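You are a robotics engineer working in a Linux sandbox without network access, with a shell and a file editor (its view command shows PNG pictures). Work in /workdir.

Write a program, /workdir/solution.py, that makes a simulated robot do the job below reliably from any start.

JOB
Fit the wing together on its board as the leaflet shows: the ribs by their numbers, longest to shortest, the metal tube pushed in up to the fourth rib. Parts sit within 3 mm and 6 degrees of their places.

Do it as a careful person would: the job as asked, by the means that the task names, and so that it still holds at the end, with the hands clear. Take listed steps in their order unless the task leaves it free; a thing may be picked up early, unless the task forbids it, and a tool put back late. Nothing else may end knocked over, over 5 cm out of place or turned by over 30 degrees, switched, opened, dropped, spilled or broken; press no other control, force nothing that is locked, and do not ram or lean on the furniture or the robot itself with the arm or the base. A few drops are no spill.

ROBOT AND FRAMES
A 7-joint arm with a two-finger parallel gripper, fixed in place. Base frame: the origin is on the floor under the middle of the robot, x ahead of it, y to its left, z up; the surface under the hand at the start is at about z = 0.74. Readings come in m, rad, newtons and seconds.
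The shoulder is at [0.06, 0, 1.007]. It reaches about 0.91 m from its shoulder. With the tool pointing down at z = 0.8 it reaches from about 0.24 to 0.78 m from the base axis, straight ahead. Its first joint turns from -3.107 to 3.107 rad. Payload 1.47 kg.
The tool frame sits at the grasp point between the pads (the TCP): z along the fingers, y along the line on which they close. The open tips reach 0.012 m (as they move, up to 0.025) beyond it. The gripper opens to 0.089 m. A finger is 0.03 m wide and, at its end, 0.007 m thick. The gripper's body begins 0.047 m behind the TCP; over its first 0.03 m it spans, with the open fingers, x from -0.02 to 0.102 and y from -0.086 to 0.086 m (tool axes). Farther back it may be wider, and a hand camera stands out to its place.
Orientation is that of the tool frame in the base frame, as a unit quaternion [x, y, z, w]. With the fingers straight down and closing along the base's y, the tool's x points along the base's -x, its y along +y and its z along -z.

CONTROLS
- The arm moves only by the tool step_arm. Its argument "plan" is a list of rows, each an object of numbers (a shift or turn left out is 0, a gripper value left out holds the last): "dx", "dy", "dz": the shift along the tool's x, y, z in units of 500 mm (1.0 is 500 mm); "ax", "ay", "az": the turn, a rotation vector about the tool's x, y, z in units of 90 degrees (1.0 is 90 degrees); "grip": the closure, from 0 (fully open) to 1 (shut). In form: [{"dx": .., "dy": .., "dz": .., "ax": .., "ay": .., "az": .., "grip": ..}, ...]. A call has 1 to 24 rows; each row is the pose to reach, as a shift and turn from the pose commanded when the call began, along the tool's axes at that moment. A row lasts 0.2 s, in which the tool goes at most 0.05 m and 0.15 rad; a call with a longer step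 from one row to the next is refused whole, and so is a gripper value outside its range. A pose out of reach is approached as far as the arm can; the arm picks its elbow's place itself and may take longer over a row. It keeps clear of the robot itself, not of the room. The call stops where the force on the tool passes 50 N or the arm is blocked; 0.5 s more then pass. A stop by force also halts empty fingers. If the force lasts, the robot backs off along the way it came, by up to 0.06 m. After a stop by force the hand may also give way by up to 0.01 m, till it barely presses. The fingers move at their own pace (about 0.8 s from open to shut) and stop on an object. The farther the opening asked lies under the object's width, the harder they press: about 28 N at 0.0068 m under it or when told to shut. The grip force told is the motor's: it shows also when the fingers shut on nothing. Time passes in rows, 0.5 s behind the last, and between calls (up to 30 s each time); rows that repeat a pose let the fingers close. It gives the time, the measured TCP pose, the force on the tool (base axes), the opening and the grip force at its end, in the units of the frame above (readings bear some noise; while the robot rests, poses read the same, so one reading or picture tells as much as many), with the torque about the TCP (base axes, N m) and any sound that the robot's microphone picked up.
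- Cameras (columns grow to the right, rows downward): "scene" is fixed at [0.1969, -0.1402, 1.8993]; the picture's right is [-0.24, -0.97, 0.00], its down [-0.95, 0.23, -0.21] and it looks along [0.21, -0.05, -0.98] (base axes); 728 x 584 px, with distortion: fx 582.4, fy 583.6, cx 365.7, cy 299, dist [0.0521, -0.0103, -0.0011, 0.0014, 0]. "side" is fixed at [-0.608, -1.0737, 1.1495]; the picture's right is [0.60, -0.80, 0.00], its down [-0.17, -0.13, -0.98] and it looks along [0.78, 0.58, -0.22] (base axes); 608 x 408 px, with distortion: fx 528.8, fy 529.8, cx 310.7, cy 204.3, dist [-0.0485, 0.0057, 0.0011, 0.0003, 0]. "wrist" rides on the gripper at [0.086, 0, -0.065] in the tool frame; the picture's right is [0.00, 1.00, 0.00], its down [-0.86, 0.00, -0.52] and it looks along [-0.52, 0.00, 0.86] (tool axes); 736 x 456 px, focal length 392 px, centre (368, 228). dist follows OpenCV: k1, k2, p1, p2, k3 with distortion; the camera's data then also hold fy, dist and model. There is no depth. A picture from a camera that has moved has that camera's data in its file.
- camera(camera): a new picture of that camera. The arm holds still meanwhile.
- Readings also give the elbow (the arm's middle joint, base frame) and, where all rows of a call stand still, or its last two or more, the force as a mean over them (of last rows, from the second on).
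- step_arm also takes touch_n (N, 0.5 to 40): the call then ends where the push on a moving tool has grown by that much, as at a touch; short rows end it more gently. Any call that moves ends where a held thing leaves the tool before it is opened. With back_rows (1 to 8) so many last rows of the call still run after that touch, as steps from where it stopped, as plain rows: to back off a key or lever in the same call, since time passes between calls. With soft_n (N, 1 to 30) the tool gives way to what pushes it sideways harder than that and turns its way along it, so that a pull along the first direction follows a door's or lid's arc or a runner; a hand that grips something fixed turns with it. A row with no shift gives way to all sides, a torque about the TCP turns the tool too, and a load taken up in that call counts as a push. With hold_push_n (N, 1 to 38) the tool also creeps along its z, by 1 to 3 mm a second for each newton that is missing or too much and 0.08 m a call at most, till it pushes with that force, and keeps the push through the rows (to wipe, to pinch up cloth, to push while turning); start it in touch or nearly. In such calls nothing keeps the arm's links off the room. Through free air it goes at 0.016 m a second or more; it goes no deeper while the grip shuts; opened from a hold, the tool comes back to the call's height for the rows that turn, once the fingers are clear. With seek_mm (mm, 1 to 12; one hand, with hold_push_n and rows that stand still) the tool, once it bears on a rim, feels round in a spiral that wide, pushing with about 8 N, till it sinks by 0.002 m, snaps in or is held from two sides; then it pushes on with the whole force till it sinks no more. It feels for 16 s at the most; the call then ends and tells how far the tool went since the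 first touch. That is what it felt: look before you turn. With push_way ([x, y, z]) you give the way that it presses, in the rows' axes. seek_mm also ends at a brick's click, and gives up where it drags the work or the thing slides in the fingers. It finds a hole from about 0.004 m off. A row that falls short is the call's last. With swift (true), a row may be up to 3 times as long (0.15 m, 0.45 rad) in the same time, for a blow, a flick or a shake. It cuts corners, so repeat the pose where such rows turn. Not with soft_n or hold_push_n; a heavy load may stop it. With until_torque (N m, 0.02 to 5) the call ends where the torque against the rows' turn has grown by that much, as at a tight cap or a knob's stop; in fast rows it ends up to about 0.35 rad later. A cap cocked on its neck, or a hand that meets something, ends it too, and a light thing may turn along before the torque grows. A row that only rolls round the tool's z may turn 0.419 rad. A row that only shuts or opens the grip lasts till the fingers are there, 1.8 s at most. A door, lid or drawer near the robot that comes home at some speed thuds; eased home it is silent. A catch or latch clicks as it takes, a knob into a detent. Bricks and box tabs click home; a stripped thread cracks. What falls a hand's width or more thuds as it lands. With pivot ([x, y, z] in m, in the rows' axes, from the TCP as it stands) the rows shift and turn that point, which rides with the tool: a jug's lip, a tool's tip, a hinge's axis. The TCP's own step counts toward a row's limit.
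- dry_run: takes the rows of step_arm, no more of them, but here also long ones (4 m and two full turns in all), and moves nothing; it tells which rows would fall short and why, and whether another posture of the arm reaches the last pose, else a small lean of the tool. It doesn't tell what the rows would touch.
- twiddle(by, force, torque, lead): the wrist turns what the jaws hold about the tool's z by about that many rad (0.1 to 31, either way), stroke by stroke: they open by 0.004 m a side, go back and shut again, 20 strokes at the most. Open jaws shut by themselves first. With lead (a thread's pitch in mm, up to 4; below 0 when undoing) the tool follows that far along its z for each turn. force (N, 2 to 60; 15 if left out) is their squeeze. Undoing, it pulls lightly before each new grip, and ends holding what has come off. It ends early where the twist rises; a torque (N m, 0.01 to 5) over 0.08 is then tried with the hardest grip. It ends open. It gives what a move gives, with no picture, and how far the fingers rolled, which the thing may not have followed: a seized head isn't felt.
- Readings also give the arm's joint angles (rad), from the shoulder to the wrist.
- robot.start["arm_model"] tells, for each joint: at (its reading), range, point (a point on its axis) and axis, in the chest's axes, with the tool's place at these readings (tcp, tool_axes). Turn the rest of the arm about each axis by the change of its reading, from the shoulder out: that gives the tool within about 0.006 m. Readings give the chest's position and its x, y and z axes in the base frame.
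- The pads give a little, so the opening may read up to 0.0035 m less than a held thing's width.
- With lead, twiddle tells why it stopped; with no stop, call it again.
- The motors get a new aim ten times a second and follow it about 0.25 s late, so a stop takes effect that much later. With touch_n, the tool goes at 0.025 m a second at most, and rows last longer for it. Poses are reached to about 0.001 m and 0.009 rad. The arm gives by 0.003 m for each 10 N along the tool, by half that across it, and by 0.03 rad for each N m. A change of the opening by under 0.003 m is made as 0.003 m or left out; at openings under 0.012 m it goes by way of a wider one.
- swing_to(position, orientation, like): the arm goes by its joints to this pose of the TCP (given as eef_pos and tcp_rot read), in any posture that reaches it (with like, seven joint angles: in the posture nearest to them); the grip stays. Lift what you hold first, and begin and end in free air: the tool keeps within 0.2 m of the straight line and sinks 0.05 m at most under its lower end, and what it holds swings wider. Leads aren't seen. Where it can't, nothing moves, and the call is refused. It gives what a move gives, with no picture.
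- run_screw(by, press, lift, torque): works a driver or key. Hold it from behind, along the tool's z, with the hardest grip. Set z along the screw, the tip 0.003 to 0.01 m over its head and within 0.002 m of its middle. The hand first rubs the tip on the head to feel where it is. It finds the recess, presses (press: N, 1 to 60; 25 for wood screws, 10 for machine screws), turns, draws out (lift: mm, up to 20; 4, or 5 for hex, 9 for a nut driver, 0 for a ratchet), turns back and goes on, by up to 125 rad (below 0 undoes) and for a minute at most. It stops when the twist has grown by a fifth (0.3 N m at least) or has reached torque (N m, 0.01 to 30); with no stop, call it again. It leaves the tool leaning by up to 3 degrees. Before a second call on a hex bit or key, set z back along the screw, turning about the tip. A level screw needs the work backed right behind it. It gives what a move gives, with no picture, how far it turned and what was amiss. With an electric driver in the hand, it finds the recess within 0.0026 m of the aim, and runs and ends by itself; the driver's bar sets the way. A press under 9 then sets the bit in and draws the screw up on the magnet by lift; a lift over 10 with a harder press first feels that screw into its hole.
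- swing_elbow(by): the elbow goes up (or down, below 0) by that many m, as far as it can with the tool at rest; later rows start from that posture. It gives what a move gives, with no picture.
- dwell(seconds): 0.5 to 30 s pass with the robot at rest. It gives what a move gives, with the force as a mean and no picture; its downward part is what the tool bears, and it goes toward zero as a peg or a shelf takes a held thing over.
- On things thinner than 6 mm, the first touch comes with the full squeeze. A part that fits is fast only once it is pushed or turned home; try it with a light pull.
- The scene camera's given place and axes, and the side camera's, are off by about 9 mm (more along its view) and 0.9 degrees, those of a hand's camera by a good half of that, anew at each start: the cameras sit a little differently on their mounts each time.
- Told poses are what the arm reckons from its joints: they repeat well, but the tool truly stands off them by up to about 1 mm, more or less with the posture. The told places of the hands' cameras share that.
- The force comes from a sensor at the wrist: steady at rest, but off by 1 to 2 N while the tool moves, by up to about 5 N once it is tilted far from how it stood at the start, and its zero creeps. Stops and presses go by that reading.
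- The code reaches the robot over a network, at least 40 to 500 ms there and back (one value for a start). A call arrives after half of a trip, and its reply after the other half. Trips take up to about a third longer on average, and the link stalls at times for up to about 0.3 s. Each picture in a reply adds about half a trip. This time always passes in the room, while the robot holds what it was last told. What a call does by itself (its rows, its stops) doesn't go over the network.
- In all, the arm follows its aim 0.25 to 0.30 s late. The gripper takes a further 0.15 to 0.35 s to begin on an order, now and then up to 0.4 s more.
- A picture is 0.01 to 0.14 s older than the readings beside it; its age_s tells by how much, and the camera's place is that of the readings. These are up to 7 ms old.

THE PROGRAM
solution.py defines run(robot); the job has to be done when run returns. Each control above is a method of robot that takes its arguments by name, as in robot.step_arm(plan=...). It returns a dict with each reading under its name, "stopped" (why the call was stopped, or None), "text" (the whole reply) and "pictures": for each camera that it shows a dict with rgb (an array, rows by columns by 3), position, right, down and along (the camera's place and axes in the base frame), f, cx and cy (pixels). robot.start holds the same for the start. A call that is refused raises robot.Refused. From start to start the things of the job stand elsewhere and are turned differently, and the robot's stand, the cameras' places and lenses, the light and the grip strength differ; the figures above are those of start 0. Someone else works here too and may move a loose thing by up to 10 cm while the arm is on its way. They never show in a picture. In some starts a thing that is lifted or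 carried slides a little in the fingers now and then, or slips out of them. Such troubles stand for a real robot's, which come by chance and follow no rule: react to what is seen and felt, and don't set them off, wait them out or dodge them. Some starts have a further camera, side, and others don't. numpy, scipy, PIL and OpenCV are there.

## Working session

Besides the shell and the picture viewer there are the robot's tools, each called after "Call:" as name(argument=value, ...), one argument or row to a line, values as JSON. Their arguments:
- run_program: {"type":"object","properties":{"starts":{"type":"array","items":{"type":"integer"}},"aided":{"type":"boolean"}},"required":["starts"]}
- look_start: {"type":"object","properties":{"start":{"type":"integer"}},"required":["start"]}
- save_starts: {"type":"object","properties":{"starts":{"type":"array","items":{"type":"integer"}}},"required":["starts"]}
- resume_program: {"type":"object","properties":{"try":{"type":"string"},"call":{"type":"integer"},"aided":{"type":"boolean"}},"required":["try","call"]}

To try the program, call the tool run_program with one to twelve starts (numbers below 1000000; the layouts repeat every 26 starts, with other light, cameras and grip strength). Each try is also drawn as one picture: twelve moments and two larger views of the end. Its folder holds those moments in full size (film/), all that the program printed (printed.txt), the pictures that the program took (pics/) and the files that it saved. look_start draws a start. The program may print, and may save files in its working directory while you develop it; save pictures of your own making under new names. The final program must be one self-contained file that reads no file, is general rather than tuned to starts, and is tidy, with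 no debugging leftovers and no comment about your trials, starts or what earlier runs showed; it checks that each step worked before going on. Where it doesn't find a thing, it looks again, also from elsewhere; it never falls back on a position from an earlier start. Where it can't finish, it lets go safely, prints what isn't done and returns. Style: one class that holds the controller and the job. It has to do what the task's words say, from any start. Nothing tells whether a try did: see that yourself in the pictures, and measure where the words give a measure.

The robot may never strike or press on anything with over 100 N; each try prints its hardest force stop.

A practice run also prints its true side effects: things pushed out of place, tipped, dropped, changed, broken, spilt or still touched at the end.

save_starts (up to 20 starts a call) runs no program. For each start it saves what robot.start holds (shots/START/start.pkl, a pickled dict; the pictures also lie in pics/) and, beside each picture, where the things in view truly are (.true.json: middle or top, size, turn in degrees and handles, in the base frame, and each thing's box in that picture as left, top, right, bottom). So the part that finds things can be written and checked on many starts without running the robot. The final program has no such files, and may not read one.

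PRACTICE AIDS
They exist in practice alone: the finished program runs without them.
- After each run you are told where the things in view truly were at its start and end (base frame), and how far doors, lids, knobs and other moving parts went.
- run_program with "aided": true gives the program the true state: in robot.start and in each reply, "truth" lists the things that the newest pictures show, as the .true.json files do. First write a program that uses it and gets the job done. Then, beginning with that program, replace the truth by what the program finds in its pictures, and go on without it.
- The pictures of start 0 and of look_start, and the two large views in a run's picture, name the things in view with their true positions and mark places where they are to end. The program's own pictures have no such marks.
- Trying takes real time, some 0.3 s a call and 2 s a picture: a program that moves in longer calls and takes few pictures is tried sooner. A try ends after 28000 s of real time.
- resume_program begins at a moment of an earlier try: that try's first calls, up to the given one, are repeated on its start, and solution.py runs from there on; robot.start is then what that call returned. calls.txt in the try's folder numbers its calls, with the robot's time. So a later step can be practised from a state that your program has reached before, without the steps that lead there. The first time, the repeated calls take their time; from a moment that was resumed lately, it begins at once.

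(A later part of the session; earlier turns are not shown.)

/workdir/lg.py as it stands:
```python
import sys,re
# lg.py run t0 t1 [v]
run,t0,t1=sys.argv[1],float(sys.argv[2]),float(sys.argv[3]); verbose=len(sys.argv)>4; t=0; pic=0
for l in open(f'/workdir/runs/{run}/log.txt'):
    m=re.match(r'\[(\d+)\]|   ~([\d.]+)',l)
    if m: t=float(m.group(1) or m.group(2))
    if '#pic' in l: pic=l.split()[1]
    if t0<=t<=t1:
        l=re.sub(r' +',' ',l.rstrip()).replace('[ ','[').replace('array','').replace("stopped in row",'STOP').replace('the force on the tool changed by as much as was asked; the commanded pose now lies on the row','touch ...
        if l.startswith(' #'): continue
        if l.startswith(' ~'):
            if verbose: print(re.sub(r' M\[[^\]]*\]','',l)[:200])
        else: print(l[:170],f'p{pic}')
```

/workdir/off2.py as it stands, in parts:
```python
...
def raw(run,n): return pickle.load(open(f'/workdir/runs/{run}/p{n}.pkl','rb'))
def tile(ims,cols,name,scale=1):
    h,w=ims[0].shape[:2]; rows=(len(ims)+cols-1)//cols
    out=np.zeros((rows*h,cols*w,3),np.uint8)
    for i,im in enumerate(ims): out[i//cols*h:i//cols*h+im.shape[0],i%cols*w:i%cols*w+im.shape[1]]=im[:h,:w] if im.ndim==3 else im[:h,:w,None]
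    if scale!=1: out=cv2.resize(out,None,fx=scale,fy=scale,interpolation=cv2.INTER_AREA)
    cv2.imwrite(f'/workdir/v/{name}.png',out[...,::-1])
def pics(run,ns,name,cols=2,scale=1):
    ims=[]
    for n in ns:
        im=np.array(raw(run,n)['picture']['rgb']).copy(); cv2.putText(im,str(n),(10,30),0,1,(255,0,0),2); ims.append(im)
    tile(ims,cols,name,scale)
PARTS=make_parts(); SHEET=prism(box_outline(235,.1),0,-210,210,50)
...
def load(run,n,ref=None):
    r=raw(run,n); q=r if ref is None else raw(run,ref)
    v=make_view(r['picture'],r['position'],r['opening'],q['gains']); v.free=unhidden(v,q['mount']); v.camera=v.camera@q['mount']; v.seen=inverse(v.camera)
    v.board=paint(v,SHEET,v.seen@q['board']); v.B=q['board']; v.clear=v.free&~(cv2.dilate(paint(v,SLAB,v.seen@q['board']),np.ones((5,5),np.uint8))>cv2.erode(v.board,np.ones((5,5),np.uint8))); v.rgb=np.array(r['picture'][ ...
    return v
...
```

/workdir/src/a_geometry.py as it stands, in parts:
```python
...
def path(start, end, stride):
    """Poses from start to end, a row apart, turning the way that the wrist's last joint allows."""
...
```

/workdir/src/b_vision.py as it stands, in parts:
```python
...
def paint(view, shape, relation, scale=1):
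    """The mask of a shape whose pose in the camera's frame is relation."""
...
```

View /workdir/v/a.png

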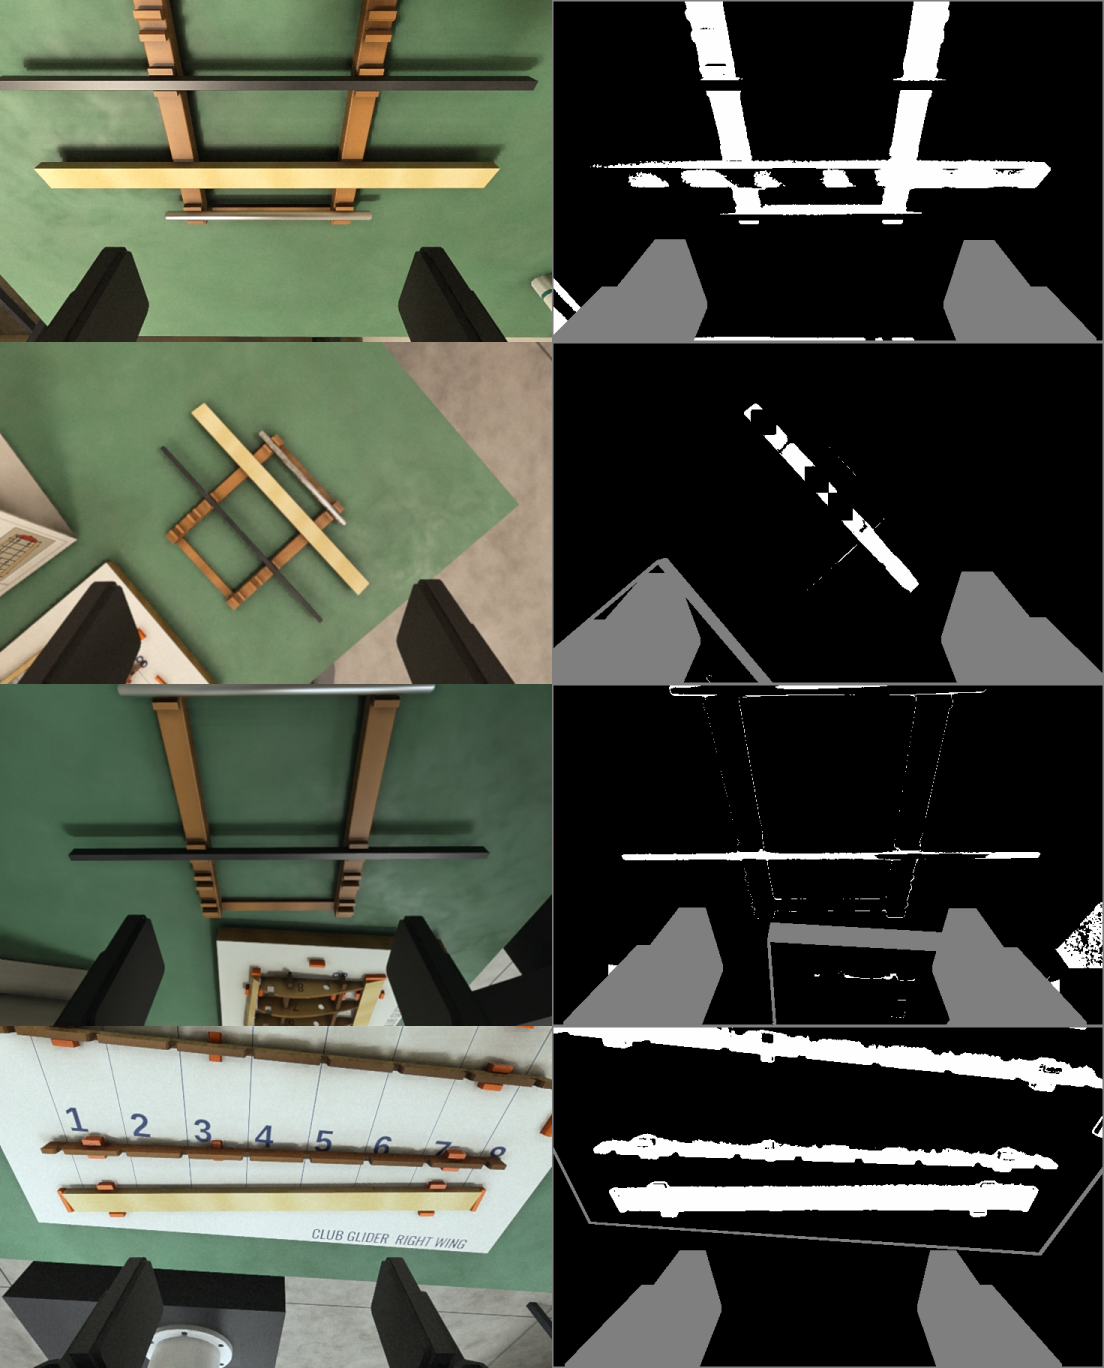

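```bash
cd /workdir && python lg.py 012_start10 140 212 | head -14;  python lg.py 012_start6 130 700 | grep -E "in hand|lowered" | sed 's/.*in hand/H/; s/.*lowered/L/; s/ p[0-9]*$//' | cut -d' ' -f1-4 | tr '\n' ' '; python - <<'E'
from off2 import *
pics('012_start10',[18,19,20,22],'a',2,0.75)
E
```

```text
[146] guesses [(1.52, ([434., -542.])), (1.73, ([490., -659.]))] p18
[153] measured leading edge [490.3 -660.8 739.2] ypr[166.9 -0.1 0. ] 0.91 True p19
[153] grip 1.7 [107.2 -0. 27.5] ypr[180. -9.7 180. ] [385.9 -636.5 766.7] ypr[-13.1 -9.7 180. ] p19
[162] hover [0. -0.2 0. -0. -0. 1. ] 116 0.95 p20
[175] board [0.21 -0.19 -0.02 -0.03 -0.04 0.14] 203 p21
[175] in hand [0. 0.59 0. 0. -0. -2.6 ] 43 p21
[179] lowered [0.8 0.8 -5.2 -2.7 -7.3 0.3] p21
[183] lowered [0.3 0.9 -5.5 -2.6 -4.4 -1.1] p21
[186] lowered [0.3 0.3 -5.3 -2.6 -4.4 -1.1] p21
[190] lowered [0.4 0.1 -5.5 -2.6 -4.4 -1.1] p21
[193] lowered [0.3 0.1 -5.4 -2.6 -4.4 -1.1] p21
[196] lowered [-0. 0.8 -5.4 -1.4 -3. 1.9] p21
[199] lowered [0.2 -0.1 -5.3 -1.4 -3. 1.9] p21
[203] lowered [0.4 -0.4 -5.4 -1.4 -3. 1.9] p21
H [0. -0. 0. L [0.1 -0.1 -0.4 H [0. -0.02 0. L [-0.1 -0.3 -0.4 H [-0. -0.04 0. L [-0.3 -0.1 -2. H [0.15 -0. -0. L [1. -0.5 -0.4 H [0.58 0.02 -0. L [-0.1 -0.1 -0.5 H [0.81 -0.01 0. L [-0.1 0.3 0.4 H [-0.27 0.14 0. L [0.8 -0.1 -0.4 H [0.08 0.16 -0. L [0.1 0.6 -0.8 H [0.09 0.16 -0. L [0.2 0.3 -0.4 H [0.22 0.12 -0. L [0.4 0.1 -8.1 L [0.2 -0.2 -1.3 H [0.1 0.1 -0. L [0.2 -0.3 -8. L [0.2 0.4 -0.9 H [0. -0.02 -0. L [-0.1 -0.2 -0.3 H [0.39 -0.03 -0. L [-1.6 0.2 -9.3 
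```

View /workdir/v/a.png

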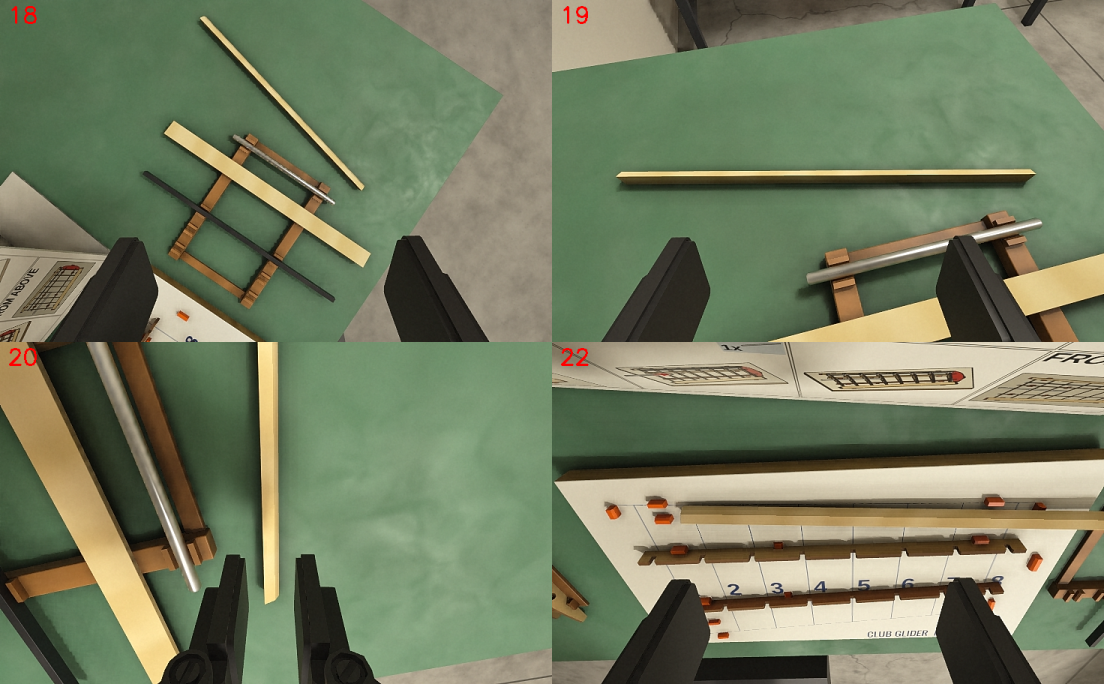

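```bash
cd /workdir && python lg.py 012_start10 162 180 v; grep -n "pic 21\|pic 20" runs/012_start10/log.txt; python - <<'E'
from off2 import *
v=load('012_start10',21); im=v.rgb.copy()
c,_=cv2.findContours(paint(v,PARTS[2].shape,v.seen@v.tool@v.raw['held']),0,1); cv2.drawContours(im,c,-1,(255,0,255),1)
f=sorted(glob.glob('runs/012_start10/film/*'))
print([os.path.basename(x) for x in f])
tile([im],1,'a',0.8)
E
```

```text
[162] hover [0. -0.2 0. -0. -0. 1. ] 116 0.95 p20
 ~163.6 at [385.9 -636.4 794.7] h-13 e[-0.1 0.4 -0.3 1.2 -0.8 -0.1] F[-0.3, -0.3, -0.6] o19.6 g0.1
 ~166.4 at [385.9 -636.4 766.7] h-13 e[0.3 0.3 -0.9 -2.7 1.6 1.5] F[-0.2, -0.3, 0.6] o19.2 g0.0 {5}
 ~167.9 at [385.9 -636.4 766.7] h-13 e[0.2 0.1 -0.6 -2.7 1.6 1.5] F[-0.2, -0.3, 1.3] o9.2 g27.8
 ~169.3 at [385.9 -636.4 796.7] h-13 e[0.1 0. -0.6 -2.7 1.6 1.5] F[-0.4, 0.1, -0.7] o9.2 g28.1
 ~174.2 at [503.7 -252.3 811.6] h88 e[0.2 -0.2 -0.2 0.7 1.3 -2.1] F[-0.1, 0.8, -0.3] o9.2 g27.6
[175] board [0.21 -0.19 -0.02 -0.03 -0.04 0.14] 203 p21
[175] in hand [0. 0.59 0. 0. -0. -2.6 ] 43 p21
 ~176.4 at [503.2 -252.4 804.6] h88 e[0. -0.1 0.2 0.2 1.3 0.6] F[-0.2, 0.7, -0.2] o9.2 g27.7
 ~179.4 at [503.2 -252.4 784.6] h88 e[1.3 0.8 -8.1 -2.7 -7.3 0.3] F[-0.7, 0.5, 0.3] o9.2 g28.1 {5} STOP 12: touch's line, as far along as the tool got
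[179] lowered [0.8 0.8 -5.2 -2.7 -7.3 0.3] p21
117:   #pic 20 e[ 0.5  0.7 -1.6 -0.4 -0.4 -0.3] j[-1.194, 0.911, 0.07, 1.126, 0.094, 1.004, -0.972]
124:   #pic 21 e[-0.2 -0.2 -0.1  1.7  0.9 -2.7] j[-1.042, 0.454, 0.51, 1.976, -0.089, 0.855, -2.04]
['00_0s.png', '01_18s.png', '02_42s.png', '03_65s.png', '04_91s.png', '05_110s.png', '06_139s.png', '07_166s.png', '08_205s.png', '09_243s.png', '10_304s.png', '11_322s.png']
```

View /workdir/v/a.png

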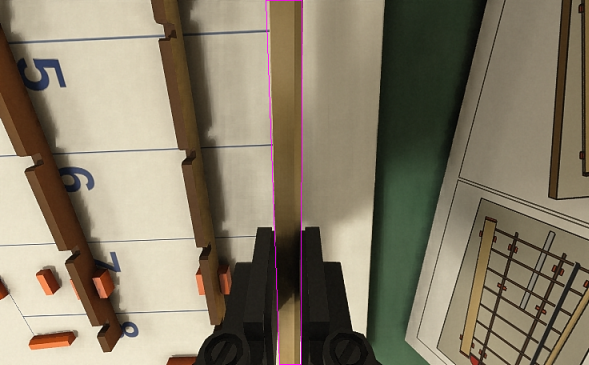

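```bash
cd /workdir && cat build.sh && wc -l src/* && cat src/a_geometry.py src/b_vision.py
```

```text
cd /workdir && cat src/a_geometry.py src/b_vision.py src/c_find.py src/d_robot.py src/x_dev.py > solution.py && python -m pyflakes solution.py 2>/dev/null; python -c "import ast;ast.parse(open('/workdir/solution.py').read())"
  283 src/a_geometry.py
  238 src/b_vision.py
  173 src/c_find.py
  477 src/d_robot.py
   53 src/x_dev.py
   96 src/y_phys.py
   59 src/y_survey.py
 1379 total
"""Assembles the glider wing on its building board.

Lengths are in mm and poses are 4 x 4 matrices.  The board's frame has its origin in the middle
of the top face, x (u) from root to tip and y (v) toward the leading edge.  A part's frame has
its origin in the middle of its underside, x along it and y across it, where the fingers close.
"""
from itertools import product
from types import SimpleNamespace

import cv2
import numpy as np
from scipy.spatial.transform import Rotation

TABLE_Z = 740.0
BOARD_Z = 760.0
RACK_Z = 744.0
REST_Z = 752.0
SHOULDER = np.array([60.0, 0.0, 1007.0])
FULL_OPENING = 88.9
CAMERA_TILT = 0.5429
CRUISE_Z = 865.0
ATTEMPTS = 6


# ---------------------------------------------------------------- poses

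def pose(x=0.0, y=0.0, z=0.0, yaw=0.0, pitch=0.0, roll=0.0):
    matrix = np.eye(4)
    matrix[:3, :3] = Rotation.from_euler('ZYX', [yaw, pitch, roll]).as_matrix()
    matrix[:3, 3] = x, y, z
    return matrix


def twist(step):
    """The pose made of a shift (mm) and a rotation vector (mrad)."""
    matrix = np.eye(4)
    matrix[:3, :3] = cv2.Rodrigues(np.array(step[3:], float) / 1000)[0]
    matrix[:3, 3] = step[:3]
    return matrix


def untwist(matrix):
    return np.r_[matrix[:3, 3], Rotation.from_matrix(matrix[:3, :3]).as_rotvec() * 1000]


def inverse(matrix):
    result = np.eye(4)
    result[:3, :3] = matrix[:3, :3].T
    result[:3, 3] = -matrix[:3, :3].T @ matrix[:3, 3]
    return result


def apply(matrix, points):
    return np.asarray(points, float) @ matrix[:3, :3].T + matrix[:3, 3]


def shifted(matrix, step):
    result = matrix.copy()
    result[:3, 3] += step
    return result


def raised(matrix, height):
    return shifted(matrix, (0, 0, height))


def wrap(angle):
    return (angle + np.pi) % (2 * np.pi) - np.pi


def heading_of(matrix):
    return np.arctan2(matrix[1, 0], matrix[0, 0])


def bearing_of(point):
    return np.arctan2(point[1] - SHOULDER[1], point[0] - SHOULDER[0])


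def hand(point, heading, lean=0.0, roll=0.0):
    """The tool pointing down, its camera toward heading and its fingers leaning that way."""
    return pose(*point, heading, -lean, np.pi + roll)


def fingertip(opening):
    """How far the fingertips reach beyond the TCP."""
    return np.sqrt(55.0 ** 2 - (35.465 - (FULL_OPENING - opening) / 2) ** 2) - 30.0


CAMERA = pose(86, 0, -65, 0, -CAMERA_TILT) @ pose(yaw=np.pi / 2)
HAND = np.array([(0, 0, 25), (115, 25, -60), (115, -25, -60), (115, 0, -110), (0, 70, -50), (0, -70, -50),
                 (0, 0, -150), (0, 0, -300)])


def aimed(tool, point, distance):
    """The tool's pose, shifted so that the camera looks straight at a point."""
    return shifted(tool, point - apply(tool @ CAMERA, (0, 0, distance)))


def viewpoint(point, distance, heading, lean):
    return aimed(hand(point, heading, lean), point, distance)


def strain(tool):
    """How hard a pose is for the arm: 0 when easy, over 1 at the end of its reach or of its wrist's turn."""
    wrist = apply(tool, (0, 0, -247)) - SHOULDER
    axial = wrist @ tool[:3, 2]
    stretch = np.hypot(axial, np.sqrt(wrist @ wrist - axial ** 2) - 76)
    turn = abs(wrap(heading_of(tool) - bearing_of(tool[:3, 3])))
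    return max(0.0, (stretch - 600) / 40, (230 - stretch) / 40, (turn - 2.3) / 0.6) ** 2 + 10 * (stretch > 644)


def path(start, end, stride):
    """Poses from start to end, a row apart, turning the way that the wrist's last joint allows."""
    ends = []
    for matrix in (start, end):
        yaw, pitch, roll = Rotation.from_matrix(matrix[:3, :3]).as_euler('ZYX')
        bearing = bearing_of(matrix[:3, 3])
        ends.append(np.r_[matrix[:3, 3], bearing + wrap(yaw - bearing), pitch, roll % (2 * np.pi)])
    change = ends[1] - ends[0]
    turn = abs(change[3]) * 0.4 + np.linalg.norm(change[3:]) * 0.6 + np.linalg.norm(change[4:]) * 0.5
    count = int(np.ceil(max(np.linalg.norm(change[:3]) / stride, turn / 0.14, 1e-6)))
    return [pose(*(ends[0] + change * (k + 1) / count)) for k in range(count)]


def trail(start, targets, stride):
    """Poses from start through all targets."""
    poses = [start]
    for target in targets:
        if np.abs(target - poses[-1]).max() > 1e-6:
            poses += path(poses[-1], target, stride)
    return poses[1:] or [start]


def nearest_on_path(poses, point):
    """The pose along a path of poses that lies nearest to a point."""
    options = []
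    for start, end in zip(poses, poses[1:]):
        step = untwist(inverse(start) @ end)
        share = apply(inverse(start), point) @ step[:3] / max(step[:3] @ step[:3], 1e-9)
        options.append(start @ twist(step * np.clip(share, 0, 1)))
    return min(options, key=lambda option: np.linalg.norm(option[:3, 3] - point))


# ---------------------------------------------------------------- shapes

def prism(outline, axis, low, high, spacing=2.5):
    """A polygon drawn out along an axis, with sample points on all its edges."""
    outline = np.array(outline, float)
    sides = np.roll(outline, -1, 0) - outline
    turn = np.sign(np.sum(outline[:, 0] * sides[:, 1] - outline[:, 1] * sides[:, 0]))
    normals = np.insert(turn * sides[:, ::-1] * [1, -1], axis, 0, 1)
    normals /= np.linalg.norm(normals, axis=1)[:, None]
    near, far = np.insert(outline, axis, low, 1), np.insert(outline, axis, high, 1)
    cap = np.eye(3)[axis]
    faces, samples = [near, far], []
    for i in range(len(outline)):
        j = (i + 1) % len(outline)
        faces.append(np.array([near[i], near[j], far[j], far[i]]))
        for a, b, first, second in ((near[i], near[j], normals[i], -cap), (far[i], far[j], normals[i], cap),
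                                    (near[i], far[i], normals[i], normals[i - 1])):
            length = np.linalg.norm(b - a)
            count = max(1, round(length / (spacing if length > 30 else spacing / 2)) - 1)
            for share in (np.arange(count) + 1) / (count + 1):
                samples.append([a + (b - a) * share, (b - a) / length, first, second])
    return SimpleNamespace(faces=faces, samples=np.array(samples), corners=np.vstack([near, far]))


def moved(shape, matrix):
    samples = shape.samples @ matrix[:3, :3].T
    samples[:, 0] += matrix[:3, 3]
    return SimpleNamespace(faces=[apply(matrix, face) for face in shape.faces], samples=samples,
                           corners=apply(matrix, shape.corners))


def joined(shapes):
    return SimpleNamespace(faces=[face for shape in shapes for face in shape.faces],
                           samples=np.vstack([shape.samples for shape in shapes]),
                           corners=np.vstack([shape.corners for shape in shapes]))


def slot(middle, width, mouth, floor):
    """Corners of a square slot, from low x to high x."""
    a, b = middle - width / 2, middle + width / 2
    return [(a, mouth), (a, floor), (b, floor), (b, mouth)]


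def chord(u):
    return 190 - 6 * (u + 159) / 44


def spar_shape(height, sweep):
    top = []
    for x in np.arange(-154, 155, 44) / np.cos(sweep):
        top += [(x - 3.1, height), (x - 2.2, height - 2), (x - 2.2, height / 2),
                (x + 2.2, height / 2), (x + 2.2, height - 2), (x + 3.1, height)]
    bottom = [(-166, 0)] + slot(-44, 9.2, 0, 3) + [(168, 0)]
    return prism(bottom + [(168, height)] + top[::-1] + [(-166, height)], 1, -2, 2)


def rib_top(c, x):
    s = ((c - 34) / 2 + 10.65 - x) / c
    return 1.4 * c * (0.2969 * np.sqrt(s) - 0.126 * s - 0.3516 * s ** 2 + 0.2843 * s ** 3 - 0.1015 * s ** 4)


def rib_shape(c):
    half, main = (c - 34) / 2, 0.22 * c - 6.35
    notch, floor = main + 20, rib_top(c, main + 20) - 9
    bottom = [(-half, 0)] + slot(main - 0.4 * c, 4.8, 0, 6) + slot(main, 4.6, 0, 7) + [(half, 0)]
    nose = [(x, rib_top(c, x)) for x in np.linspace(half, notch + 4.2, 4)]
    dip = [(notch + 3.25, floor + 7), (notch + 3.25, floor), (notch - 3.25, floor), (notch - 3.25, floor + 7.5)]
    back = [(x, rib_top(c, x)) for x in np.linspace(notch - 4.2, -half, 13)]
    return prism(bottom + nose + dip + back, 1, -2, 2)


def tip_shape(low=0.0):
    flat = slot(-32.6, 5.4, 15, 2.5) + slot(26.1, 4.6, 15, 2.5) + slot(46.1, 7.5, 15, 6)
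    arc = [(55.25, 15), (55.1, 9), (54, 4.4), (52, 0.6), (48, -3.5), (44, -6.25), (40, -8.3), (30, -11.6),
           (20, -13.55), (10, -14.65)]
    return prism(flat + arc + [(0, -15)] + [(-x, y) for x, y in arc[::-1]], 2, low, 16)


def box_outline(width, height):
    return [(-width / 2, 0), (width / 2, 0), (width / 2, height), (-width / 2, height)]


def make_parts():
    """The parts in the leaflet's order.

    Each has its place on the board, the height above its underside to which the fingertips go,
    and the spots along it where the fingers find room at that place.
    """
    def part(name, kind, body, place, tips, spots, face=None):
        length, width, height = np.ptp(body.corners, axis=0)
        return SimpleNamespace(name=name, kind=kind, body=body, shape=face or body, place=place, tips=tips, spots=spots,
                               length=length, width=width, height=height, pose=None, blocked=[], fitted=False)

    nose = [(-4.5, 0), (3, 0), (4.5, 2), (4.5, 5.5), (1.8, 10.2), (-4.5, 14)]
    wedge = [(11, 0), (11, 8), (-11, 4), (-11, 0)]
    ring = [(4 * np.cos(a), 4 + 4 * np.sin(a)) for a in np.arange(16) * np.pi / 8]
    spar_spots, edge_spots = (0, -18, 24, 55, -72, 80, -103, 103), (0, -24, 24, -55, 55, -80, 80, -103, 103)
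    parts = [part('main spar', 'spar', spar_shape(14, 0), pose(-5, 40), 4, spar_spots),
             part('rear spar', 'spar', spar_shape(12, 0.05449), pose(-5, -27.6, 0, 0.05449), 3.5, spar_spots),
             part('leading edge', 'edge', prism(nose, 0, -167, 167), pose(-5, 82.82, 0, -0.03816), 0.5, edge_spots),
             part('trailing edge', 'edge', prism(wedge, 0, -167, 167), pose(-5, -70.68, 0, 0.09787), -1.2, edge_spots)]
    for i in range(8):
        u = -159 + 44 * i
        parts.append(part(f'rib {i + 1}', 'rib', rib_shape(chord(u)), pose(u, 46.35 - 0.22 * chord(u), 0, np.pi / 2),
                          7, (max(0, 10 - 3 * i), -6)))
    return parts + [
        part('carbon spar', 'carbon', prism(box_outline(6, 9), 0, -160, 160), pose(-5, 60, 12.5, 0, 0.021),
             2, (0, -44, 44, -88, 88)),
        part('tip block', 'tip', tip_shape(), pose(166.7, 13.9, 0, np.pi / 2), 11, (0,), tip_shape(15.99)),
        part('tube', 'tube', prism(ring, 0, -85, 85), pose(-114, 13, 8), -1, (-28, -12))]


def jig_blocks(parts):
    """The orange blocks that are glued to the board."""
    def block(length, top, at):
        return moved(prism([(0, 0), (5, 0), (5, top), (1.5, top), (0, top - 1.5)], 0, -length / 2, length / 2), at)

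    blocks = []
    for part in parts[:4]:
        top = 7 if part.height > 10 else 4.5
        for x in np.array([-132, 132]) / part.place[0, 0]:
            for turn in (0, np.pi):
                blocks.append(block(12, top, part.place @ pose(x, yaw=turn) @ pose(y=part.width / 2 + 0.35)))
        if part.kind == 'spar':
            blocks.append(moved(prism(box_outline(16, 2.6), 0, -4, 4), part.place @ pose(-44)))
        else:
            for turn in (-np.pi / 2, np.pi / 2):
                blocks.append(block(part.width, top, part.place @ pose(yaw=turn) @ pose(y=167.5)))
    return blocks + [block(16, 7, pose(182.4, 14, 0, -np.pi / 2))]


def plan_lines():
    """Sample points and directions on the lines that are printed on the board."""
    ends = [((u, 40 + 0.28 * chord(u), 0), (u, 40 - 0.72 * chord(u), 0)) for u in range(-159, 150, 44)]
    ends += [((-170, 40 + k * chord(-170), 0), (160, 40 + k * chord(160), 0)) for k in (0, -0.4, 0.28, -0.72)]
    samples = []
    for a, b in np.array(ends, float):
        length = np.linalg.norm(b - a)
        samples += [[a + (b - a) * s / length - [0, 0.17, 0], (b - a) / length] for s in np.arange(1.5, length, 3)]
    return np.array(samples)


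# ---------------------------------------------------------------- pictures

TABLE_TINT = np.array([-0.28, -0.21])


def tint_of(colours):
    """Log ratios of red and of blue to green."""
    logs = np.log(colours + 4)
    return logs[..., 0] - logs[..., 1], logs[..., 2] - logs[..., 1]


def white_balance(rgb):
    """Gains that give the green table its true tint, or None if the picture shows no table."""
    colours = cv2.blur(rgb, (5, 5))[::4, ::4].reshape(-1, 3).astype(np.float32)
    red, blue = tint_of(colours)
    green = (red < -0.06) & (blue < -0.08) & (red + blue < -0.33) & (colours[:, 1] > 40)
    if green.mean() < 0.05:
        return None
    shift = TABLE_TINT - [np.median(red[green]), np.median(blue[green])]
    return np.exp([shift[0], 0, shift[1]]).astype(np.float32)


def is_table(colours):
    red, blue = tint_of(colours)
    return (red < -0.1) & (blue < -0.05) & (colours[..., 1] > 12)


def is_paper(colours, white):
    red, blue = tint_of(colours)
    return (red - blue < 0.19) & (red > -0.13) & (colours[..., 1] > 0.35 * white)


def is_kind(colours, kind, white):
    """Whether colours can be those of a part of this kind."""
    red, blue = tint_of(colours)
    if kind == 'sheet':
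        return is_paper(colours, white)
    if kind == 'block':
        return (red > 0.3) & (red - blue > 0.7)
    if kind == 'tip':
        return (red > 0.5) & (blue > -0.4) & (colours[..., 0] > 0.25 * white)
    if kind == 'carbon':
        return (red > -0.1) & (red - blue < 0.2) & (colours[..., 1] < 0.55 * white)
    if kind == 'tube':
        return (red > -0.1) & (red - blue < 0.2)
    if kind == 'edge':
        return (red > -0.04) & (red < 0.3) & (red - blue > 0.12) & (colours[..., 1] > 0.2 * white)
    return (red > 0.02) & (red < 0.62) & (red - blue > 0.25)


def make_view(picture, position, opening, gains):
    """A picture with the tool's pose; the picture's axes tell the tool's turn more finely than the readings."""
    axes = Rotation.from_matrix(np.array([picture['right'], picture['down'], picture['along']]).T).as_matrix()
    tool = pose(*position)
    tool[:3, :3] = axes @ CAMERA[:3, :3].T
    image = np.asarray(picture['rgb']).astype(np.float32) * gains
    table = is_table(cv2.blur(image, (3, 3)))
    white = min(250.0, 1.75 * np.median(image[..., 1][table])) if table.mean() > 0.01 else 200.0
    return SimpleNamespace(image=image, camera=tool @ CAMERA, tool=tool, opening=opening, white=white,
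                           focal=picture['f'], centre=np.array([picture['cx'], picture['cy']]) - 0.5)


def project(view, points):
    """Pixels of points that are given in the camera's frame."""
    return points[..., :2] / np.maximum(points[..., 2:], 5) * view.focal + view.centre


def paint(view, shape, relation, scale=1):
    """The mask of a shape whose pose in the camera's frame is relation."""
    mask = np.zeros(np.array(view.image.shape[:2]) * scale, np.uint8)
    for face in shape.faces:
        points = apply(relation, face)
        if points[:, 2].min() < 10:
            points = clip_near(points)
        if len(points):
            pixels = (project(view, points) + 0.5) * scale - 0.5
            cv2.fillPoly(mask, [np.round(pixels * 16).astype(np.int32)], 1, shift=4)
    return mask


def clip_near(points, near=10):
    kept = []
    for a, b in zip(points, np.roll(points, -1, 0)):
        if a[2] >= near:
            kept.append(a)
        if (a[2] >= near) != (b[2] >= near):
            kept.append(a + (b - a) * (near - a[2]) / (b[2] - a[2]))
    return np.array(kept)


def unhidden(view, mount):
    """The mask of the pixels that the fingers leave free."""
    end, half = fingertip(view.opening), view.opening / 2
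    fingers = [prism([(side * half, end), (side * (half + 7.5), end), (side * (half + 9), end - 17),
                      (side * (half + 13), end - 17), (side * (half + 24), end - 70), (side * half, end - 70)],
                     0, -15.5, 15.5, 50) for side in (-1, 1)]
    mask = paint(view, joined(fingers), inverse(CAMERA @ mount))
    mask[[0, -1]] = 0
    free = cv2.dilate(mask, np.ones((9, 9), np.uint8)) == 0
    free[:2], free[-2:], free[:, :2], free[:, -2:] = False, False, False, False
    return free


def read_mask(mask, pixels):
    """A mask's values at pixels; False outside the picture."""
    cells = np.round(pixels).astype(int)
    inside = (cells >= 0).all(-1) & (cells < mask.shape[::-1]).all(-1)
    cells = np.where(inside[..., None], cells, 0)
    return inside & (mask[cells[..., 1], cells[..., 0]] > 0)


def read_image(view, pixels):
    pixels = pixels.astype(np.float32)
    return cv2.remap(view.image, pixels[..., 0], pixels[..., 1], cv2.INTER_LINEAR, borderMode=cv2.BORDER_REPLICATE)


def crosswise(view, points, directions, relation):
    """Pixels of points on edges, and unit vectors across those edges in the picture."""
    pixels = project(view, apply(relation, points))
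    along = project(view, apply(relation, points + 0.1 * directions)) - pixels
    along /= np.linalg.norm(along, axis=1)[:, None] + 1e-12
    return pixels, along[:, ::-1] * [1, -1]


def outline(view, shape, relation):
    """The visible points of a shape's outline: in its frame, as pixels, and their outward normals."""
    eye = inverse(relation)[:3, 3]
    points, directions, first, second = shape.samples.transpose(1, 0, 2)
    rim = ((eye - points) * first).sum(1) * ((eye - points) * second).sum(1) < 0
    rim &= apply(relation, points)[:, 2] > 20
    points = points[rim]
    pixels, normals = crosswise(view, points, directions[rim], relation)
    mask = paint(view, shape, relation, 2)
    ahead, behind = (read_mask(mask, (pixels + side * normals) * 2 + 0.5) for side in (1.2, -1.2))
    normals[ahead] *= -1
    keep = (ahead != behind) & read_mask(view.free, pixels)
    return points[keep], pixels[keep], normals[keep]


def profiles(view, pixels, normals, offsets, spread=1):
    """Colours along the normals, and whether the fingers leave them free."""
    spots = pixels[:, None] + normals[:, None] * offsets[:, None]
    sideways = (normals[:, ::-1] * [1, -1])[:, None]
    colours = np.mean([read_image(view, spots + k * sideways) for k in range(-spread, spread + 1)], 0)
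    return colours, read_mask(view.free, spots)


NO_MARKS = np.zeros((0, 3)), np.zeros((0, 2)), np.zeros((0, 2))


def contrast(inner, outer):
    """Weights that tell two lights apart, mainly by tint, as shading changes their brightness."""
    change, mean = outer - inner, outer + inner
    share = (change * mean).sum(-1, keepdims=True) / ((mean * mean).sum(-1, keepdims=True) + 1e-12)
    weights = change - 0.96 * share * mean
    return weights, np.maximum((weights * change).sum(-1), 1e-12)


def outline_marks(view, shape, kind, relation, reach):
    """Points of a shape's outline, each with the nearest place where the picture shows that outline."""
    points, pixels, normals = outline(view, shape, relation)
    if not len(points):
        return NO_MARKS
    offsets = np.arange(-reach - 4, reach + 4.1, 0.5)
    colours, free = profiles(view, pixels, normals, offsets)
    body = is_kind(colours, kind, view.white) & free
    if kind == 'tip':
        ground = colours[..., 0] - colours[..., 1] < 0.15 * view.white
    elif kind == 'sheet':
        ground = is_table(colours) | is_kind(colours, 'rib', view.white)
    else:
        ground = is_table(colours) | is_paper(colours, view.white) & read_mask(view.board, pixels)[:, None]
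        if kind in ('carbon', 'tube'):
            ground |= is_kind(colours, 'rib', view.white)
    ground &= free & ~body
    light = (colours / 255) ** 2.2
    at = np.arange(8, len(offsets) - 8)
    steep = contrast(np.roll(light, 2, 1), np.roll(light, -2, 1))[1]
    edge = (steep[:, at] >= steep[:, at - 1]) & (steep[:, at] > steep[:, at + 1])
    edge &= steep[:, at] > 0.12 * contrast(light[:, at - 6], light[:, at + 6])[1]
    edge &= (ground[:, at + 4] | ground[:, at + 7]) & (body[:, at - 3] | body[:, at - 6]) & ~ground[:, at - 3]
    found = edge.any(1)
    best = at[np.where(edge, np.abs(offsets[at]), np.inf).argmin(1)][found]
    window = np.take_along_axis(light[found], (best[:, None] + np.arange(-5, 6))[..., None], 1)
    inner, outer = window[:, :2].mean(1), window[:, -2:].mean(1)
    weights, total = contrast(inner, outer)
    level = ((window - inner[:, None]) * weights[:, None]).sum(2) / total[:, None]
    shift = offsets[best] - 2.75 + 0.5 * (1 - np.clip(2 * level - 0.5, 0, 1)).sum(1)
    return points[found], pixels[found] + normals[found] * shift[:, None], normals[found]


def line_marks(view, lines, relation, reach):
    """Points of the printed lines, each with the place where the picture shows a line."""
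    pixels, normals = crosswise(view, lines[:, 0], lines[:, 1], relation)
    keep = read_mask(view.free, pixels) & (apply(relation, lines[:, 0])[:, 2] > 20)
    if not keep.any():
        return NO_MARKS
    points, pixels, normals = lines[keep, 0], pixels[keep], normals[keep]
    offsets = np.arange(-reach - 4, reach + 4.1, 0.5)
    colours, free = profiles(view, pixels, normals, offsets, 3)
    red = colours[..., 0]
    paper = is_paper(colours, view.white) & free
    depth = np.minimum(red[:, :-14], red[:, 14:]) - red[:, 7:-7]
    depth *= paper[:, :-14] & paper[:, 14:] & (np.abs(red[:, :-14] - red[:, 14:]) < 0.06 * view.white)
    depth *= colours[:, 7:-7, 2] > red[:, 7:-7] - 0.04 * view.white
    best, rows = depth.argmax(1), np.arange(len(depth))
    window = np.take_along_axis(red, best[:, None] + np.arange(15), 1)
    ink = np.clip(np.linspace(window[:, 0], window[:, -1], 15, axis=1) - window, 0, None) ** 2
    shift = offsets[best] + 0.5 * (ink * np.arange(15)).sum(1) / (ink.sum(1) + 1e-6)
    found = depth[rows, best] > 0.03 * view.white
    return points[found], (pixels + normals * shift[:, None])[found], normals[found]


def adjust(views, relate, gauge, spreads, reaches):
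    """Fits unknowns so that a model meets the pictures.

    relate(unknowns) gives the model's pose in each camera's frame, gauge(view, relation, reach) the marks,
    and spreads how far each unknown may be from zero.  Also returns how many marks agree.
    """
    spreads = np.array(spreads, float)
    unknowns = np.zeros(len(spreads))

    def misses(values):
        return np.concatenate([((project(view, apply(relation, points)) - pixels) * normals).sum(1)
                               for view, relation, (points, pixels, normals) in zip(views, relate(values), marks)])

    for reach in reaches:
        marks = [gauge(view, relation, reach) for view, relation in zip(views, relate(unknowns))]
        now = misses(unknowns)
        slopes = np.array([misses(unknowns + step) - now for step in np.eye(len(spreads)) * 0.1]).T * 10
        step = np.zeros(len(spreads))
        for scale in np.geomspace(reach, reach / 5, 5):
            weighted = slopes.T / (1 + ((now + slopes @ step) / scale) ** 2)
            step = -np.linalg.solve(weighted @ slopes + np.diag(spreads ** -2), weighted @ now + unknowns / spreads ** 2)
        unknowns = unknowns + step
    return unknowns, int((np.abs(misses(unknowns)) < 1.0).sum())
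```

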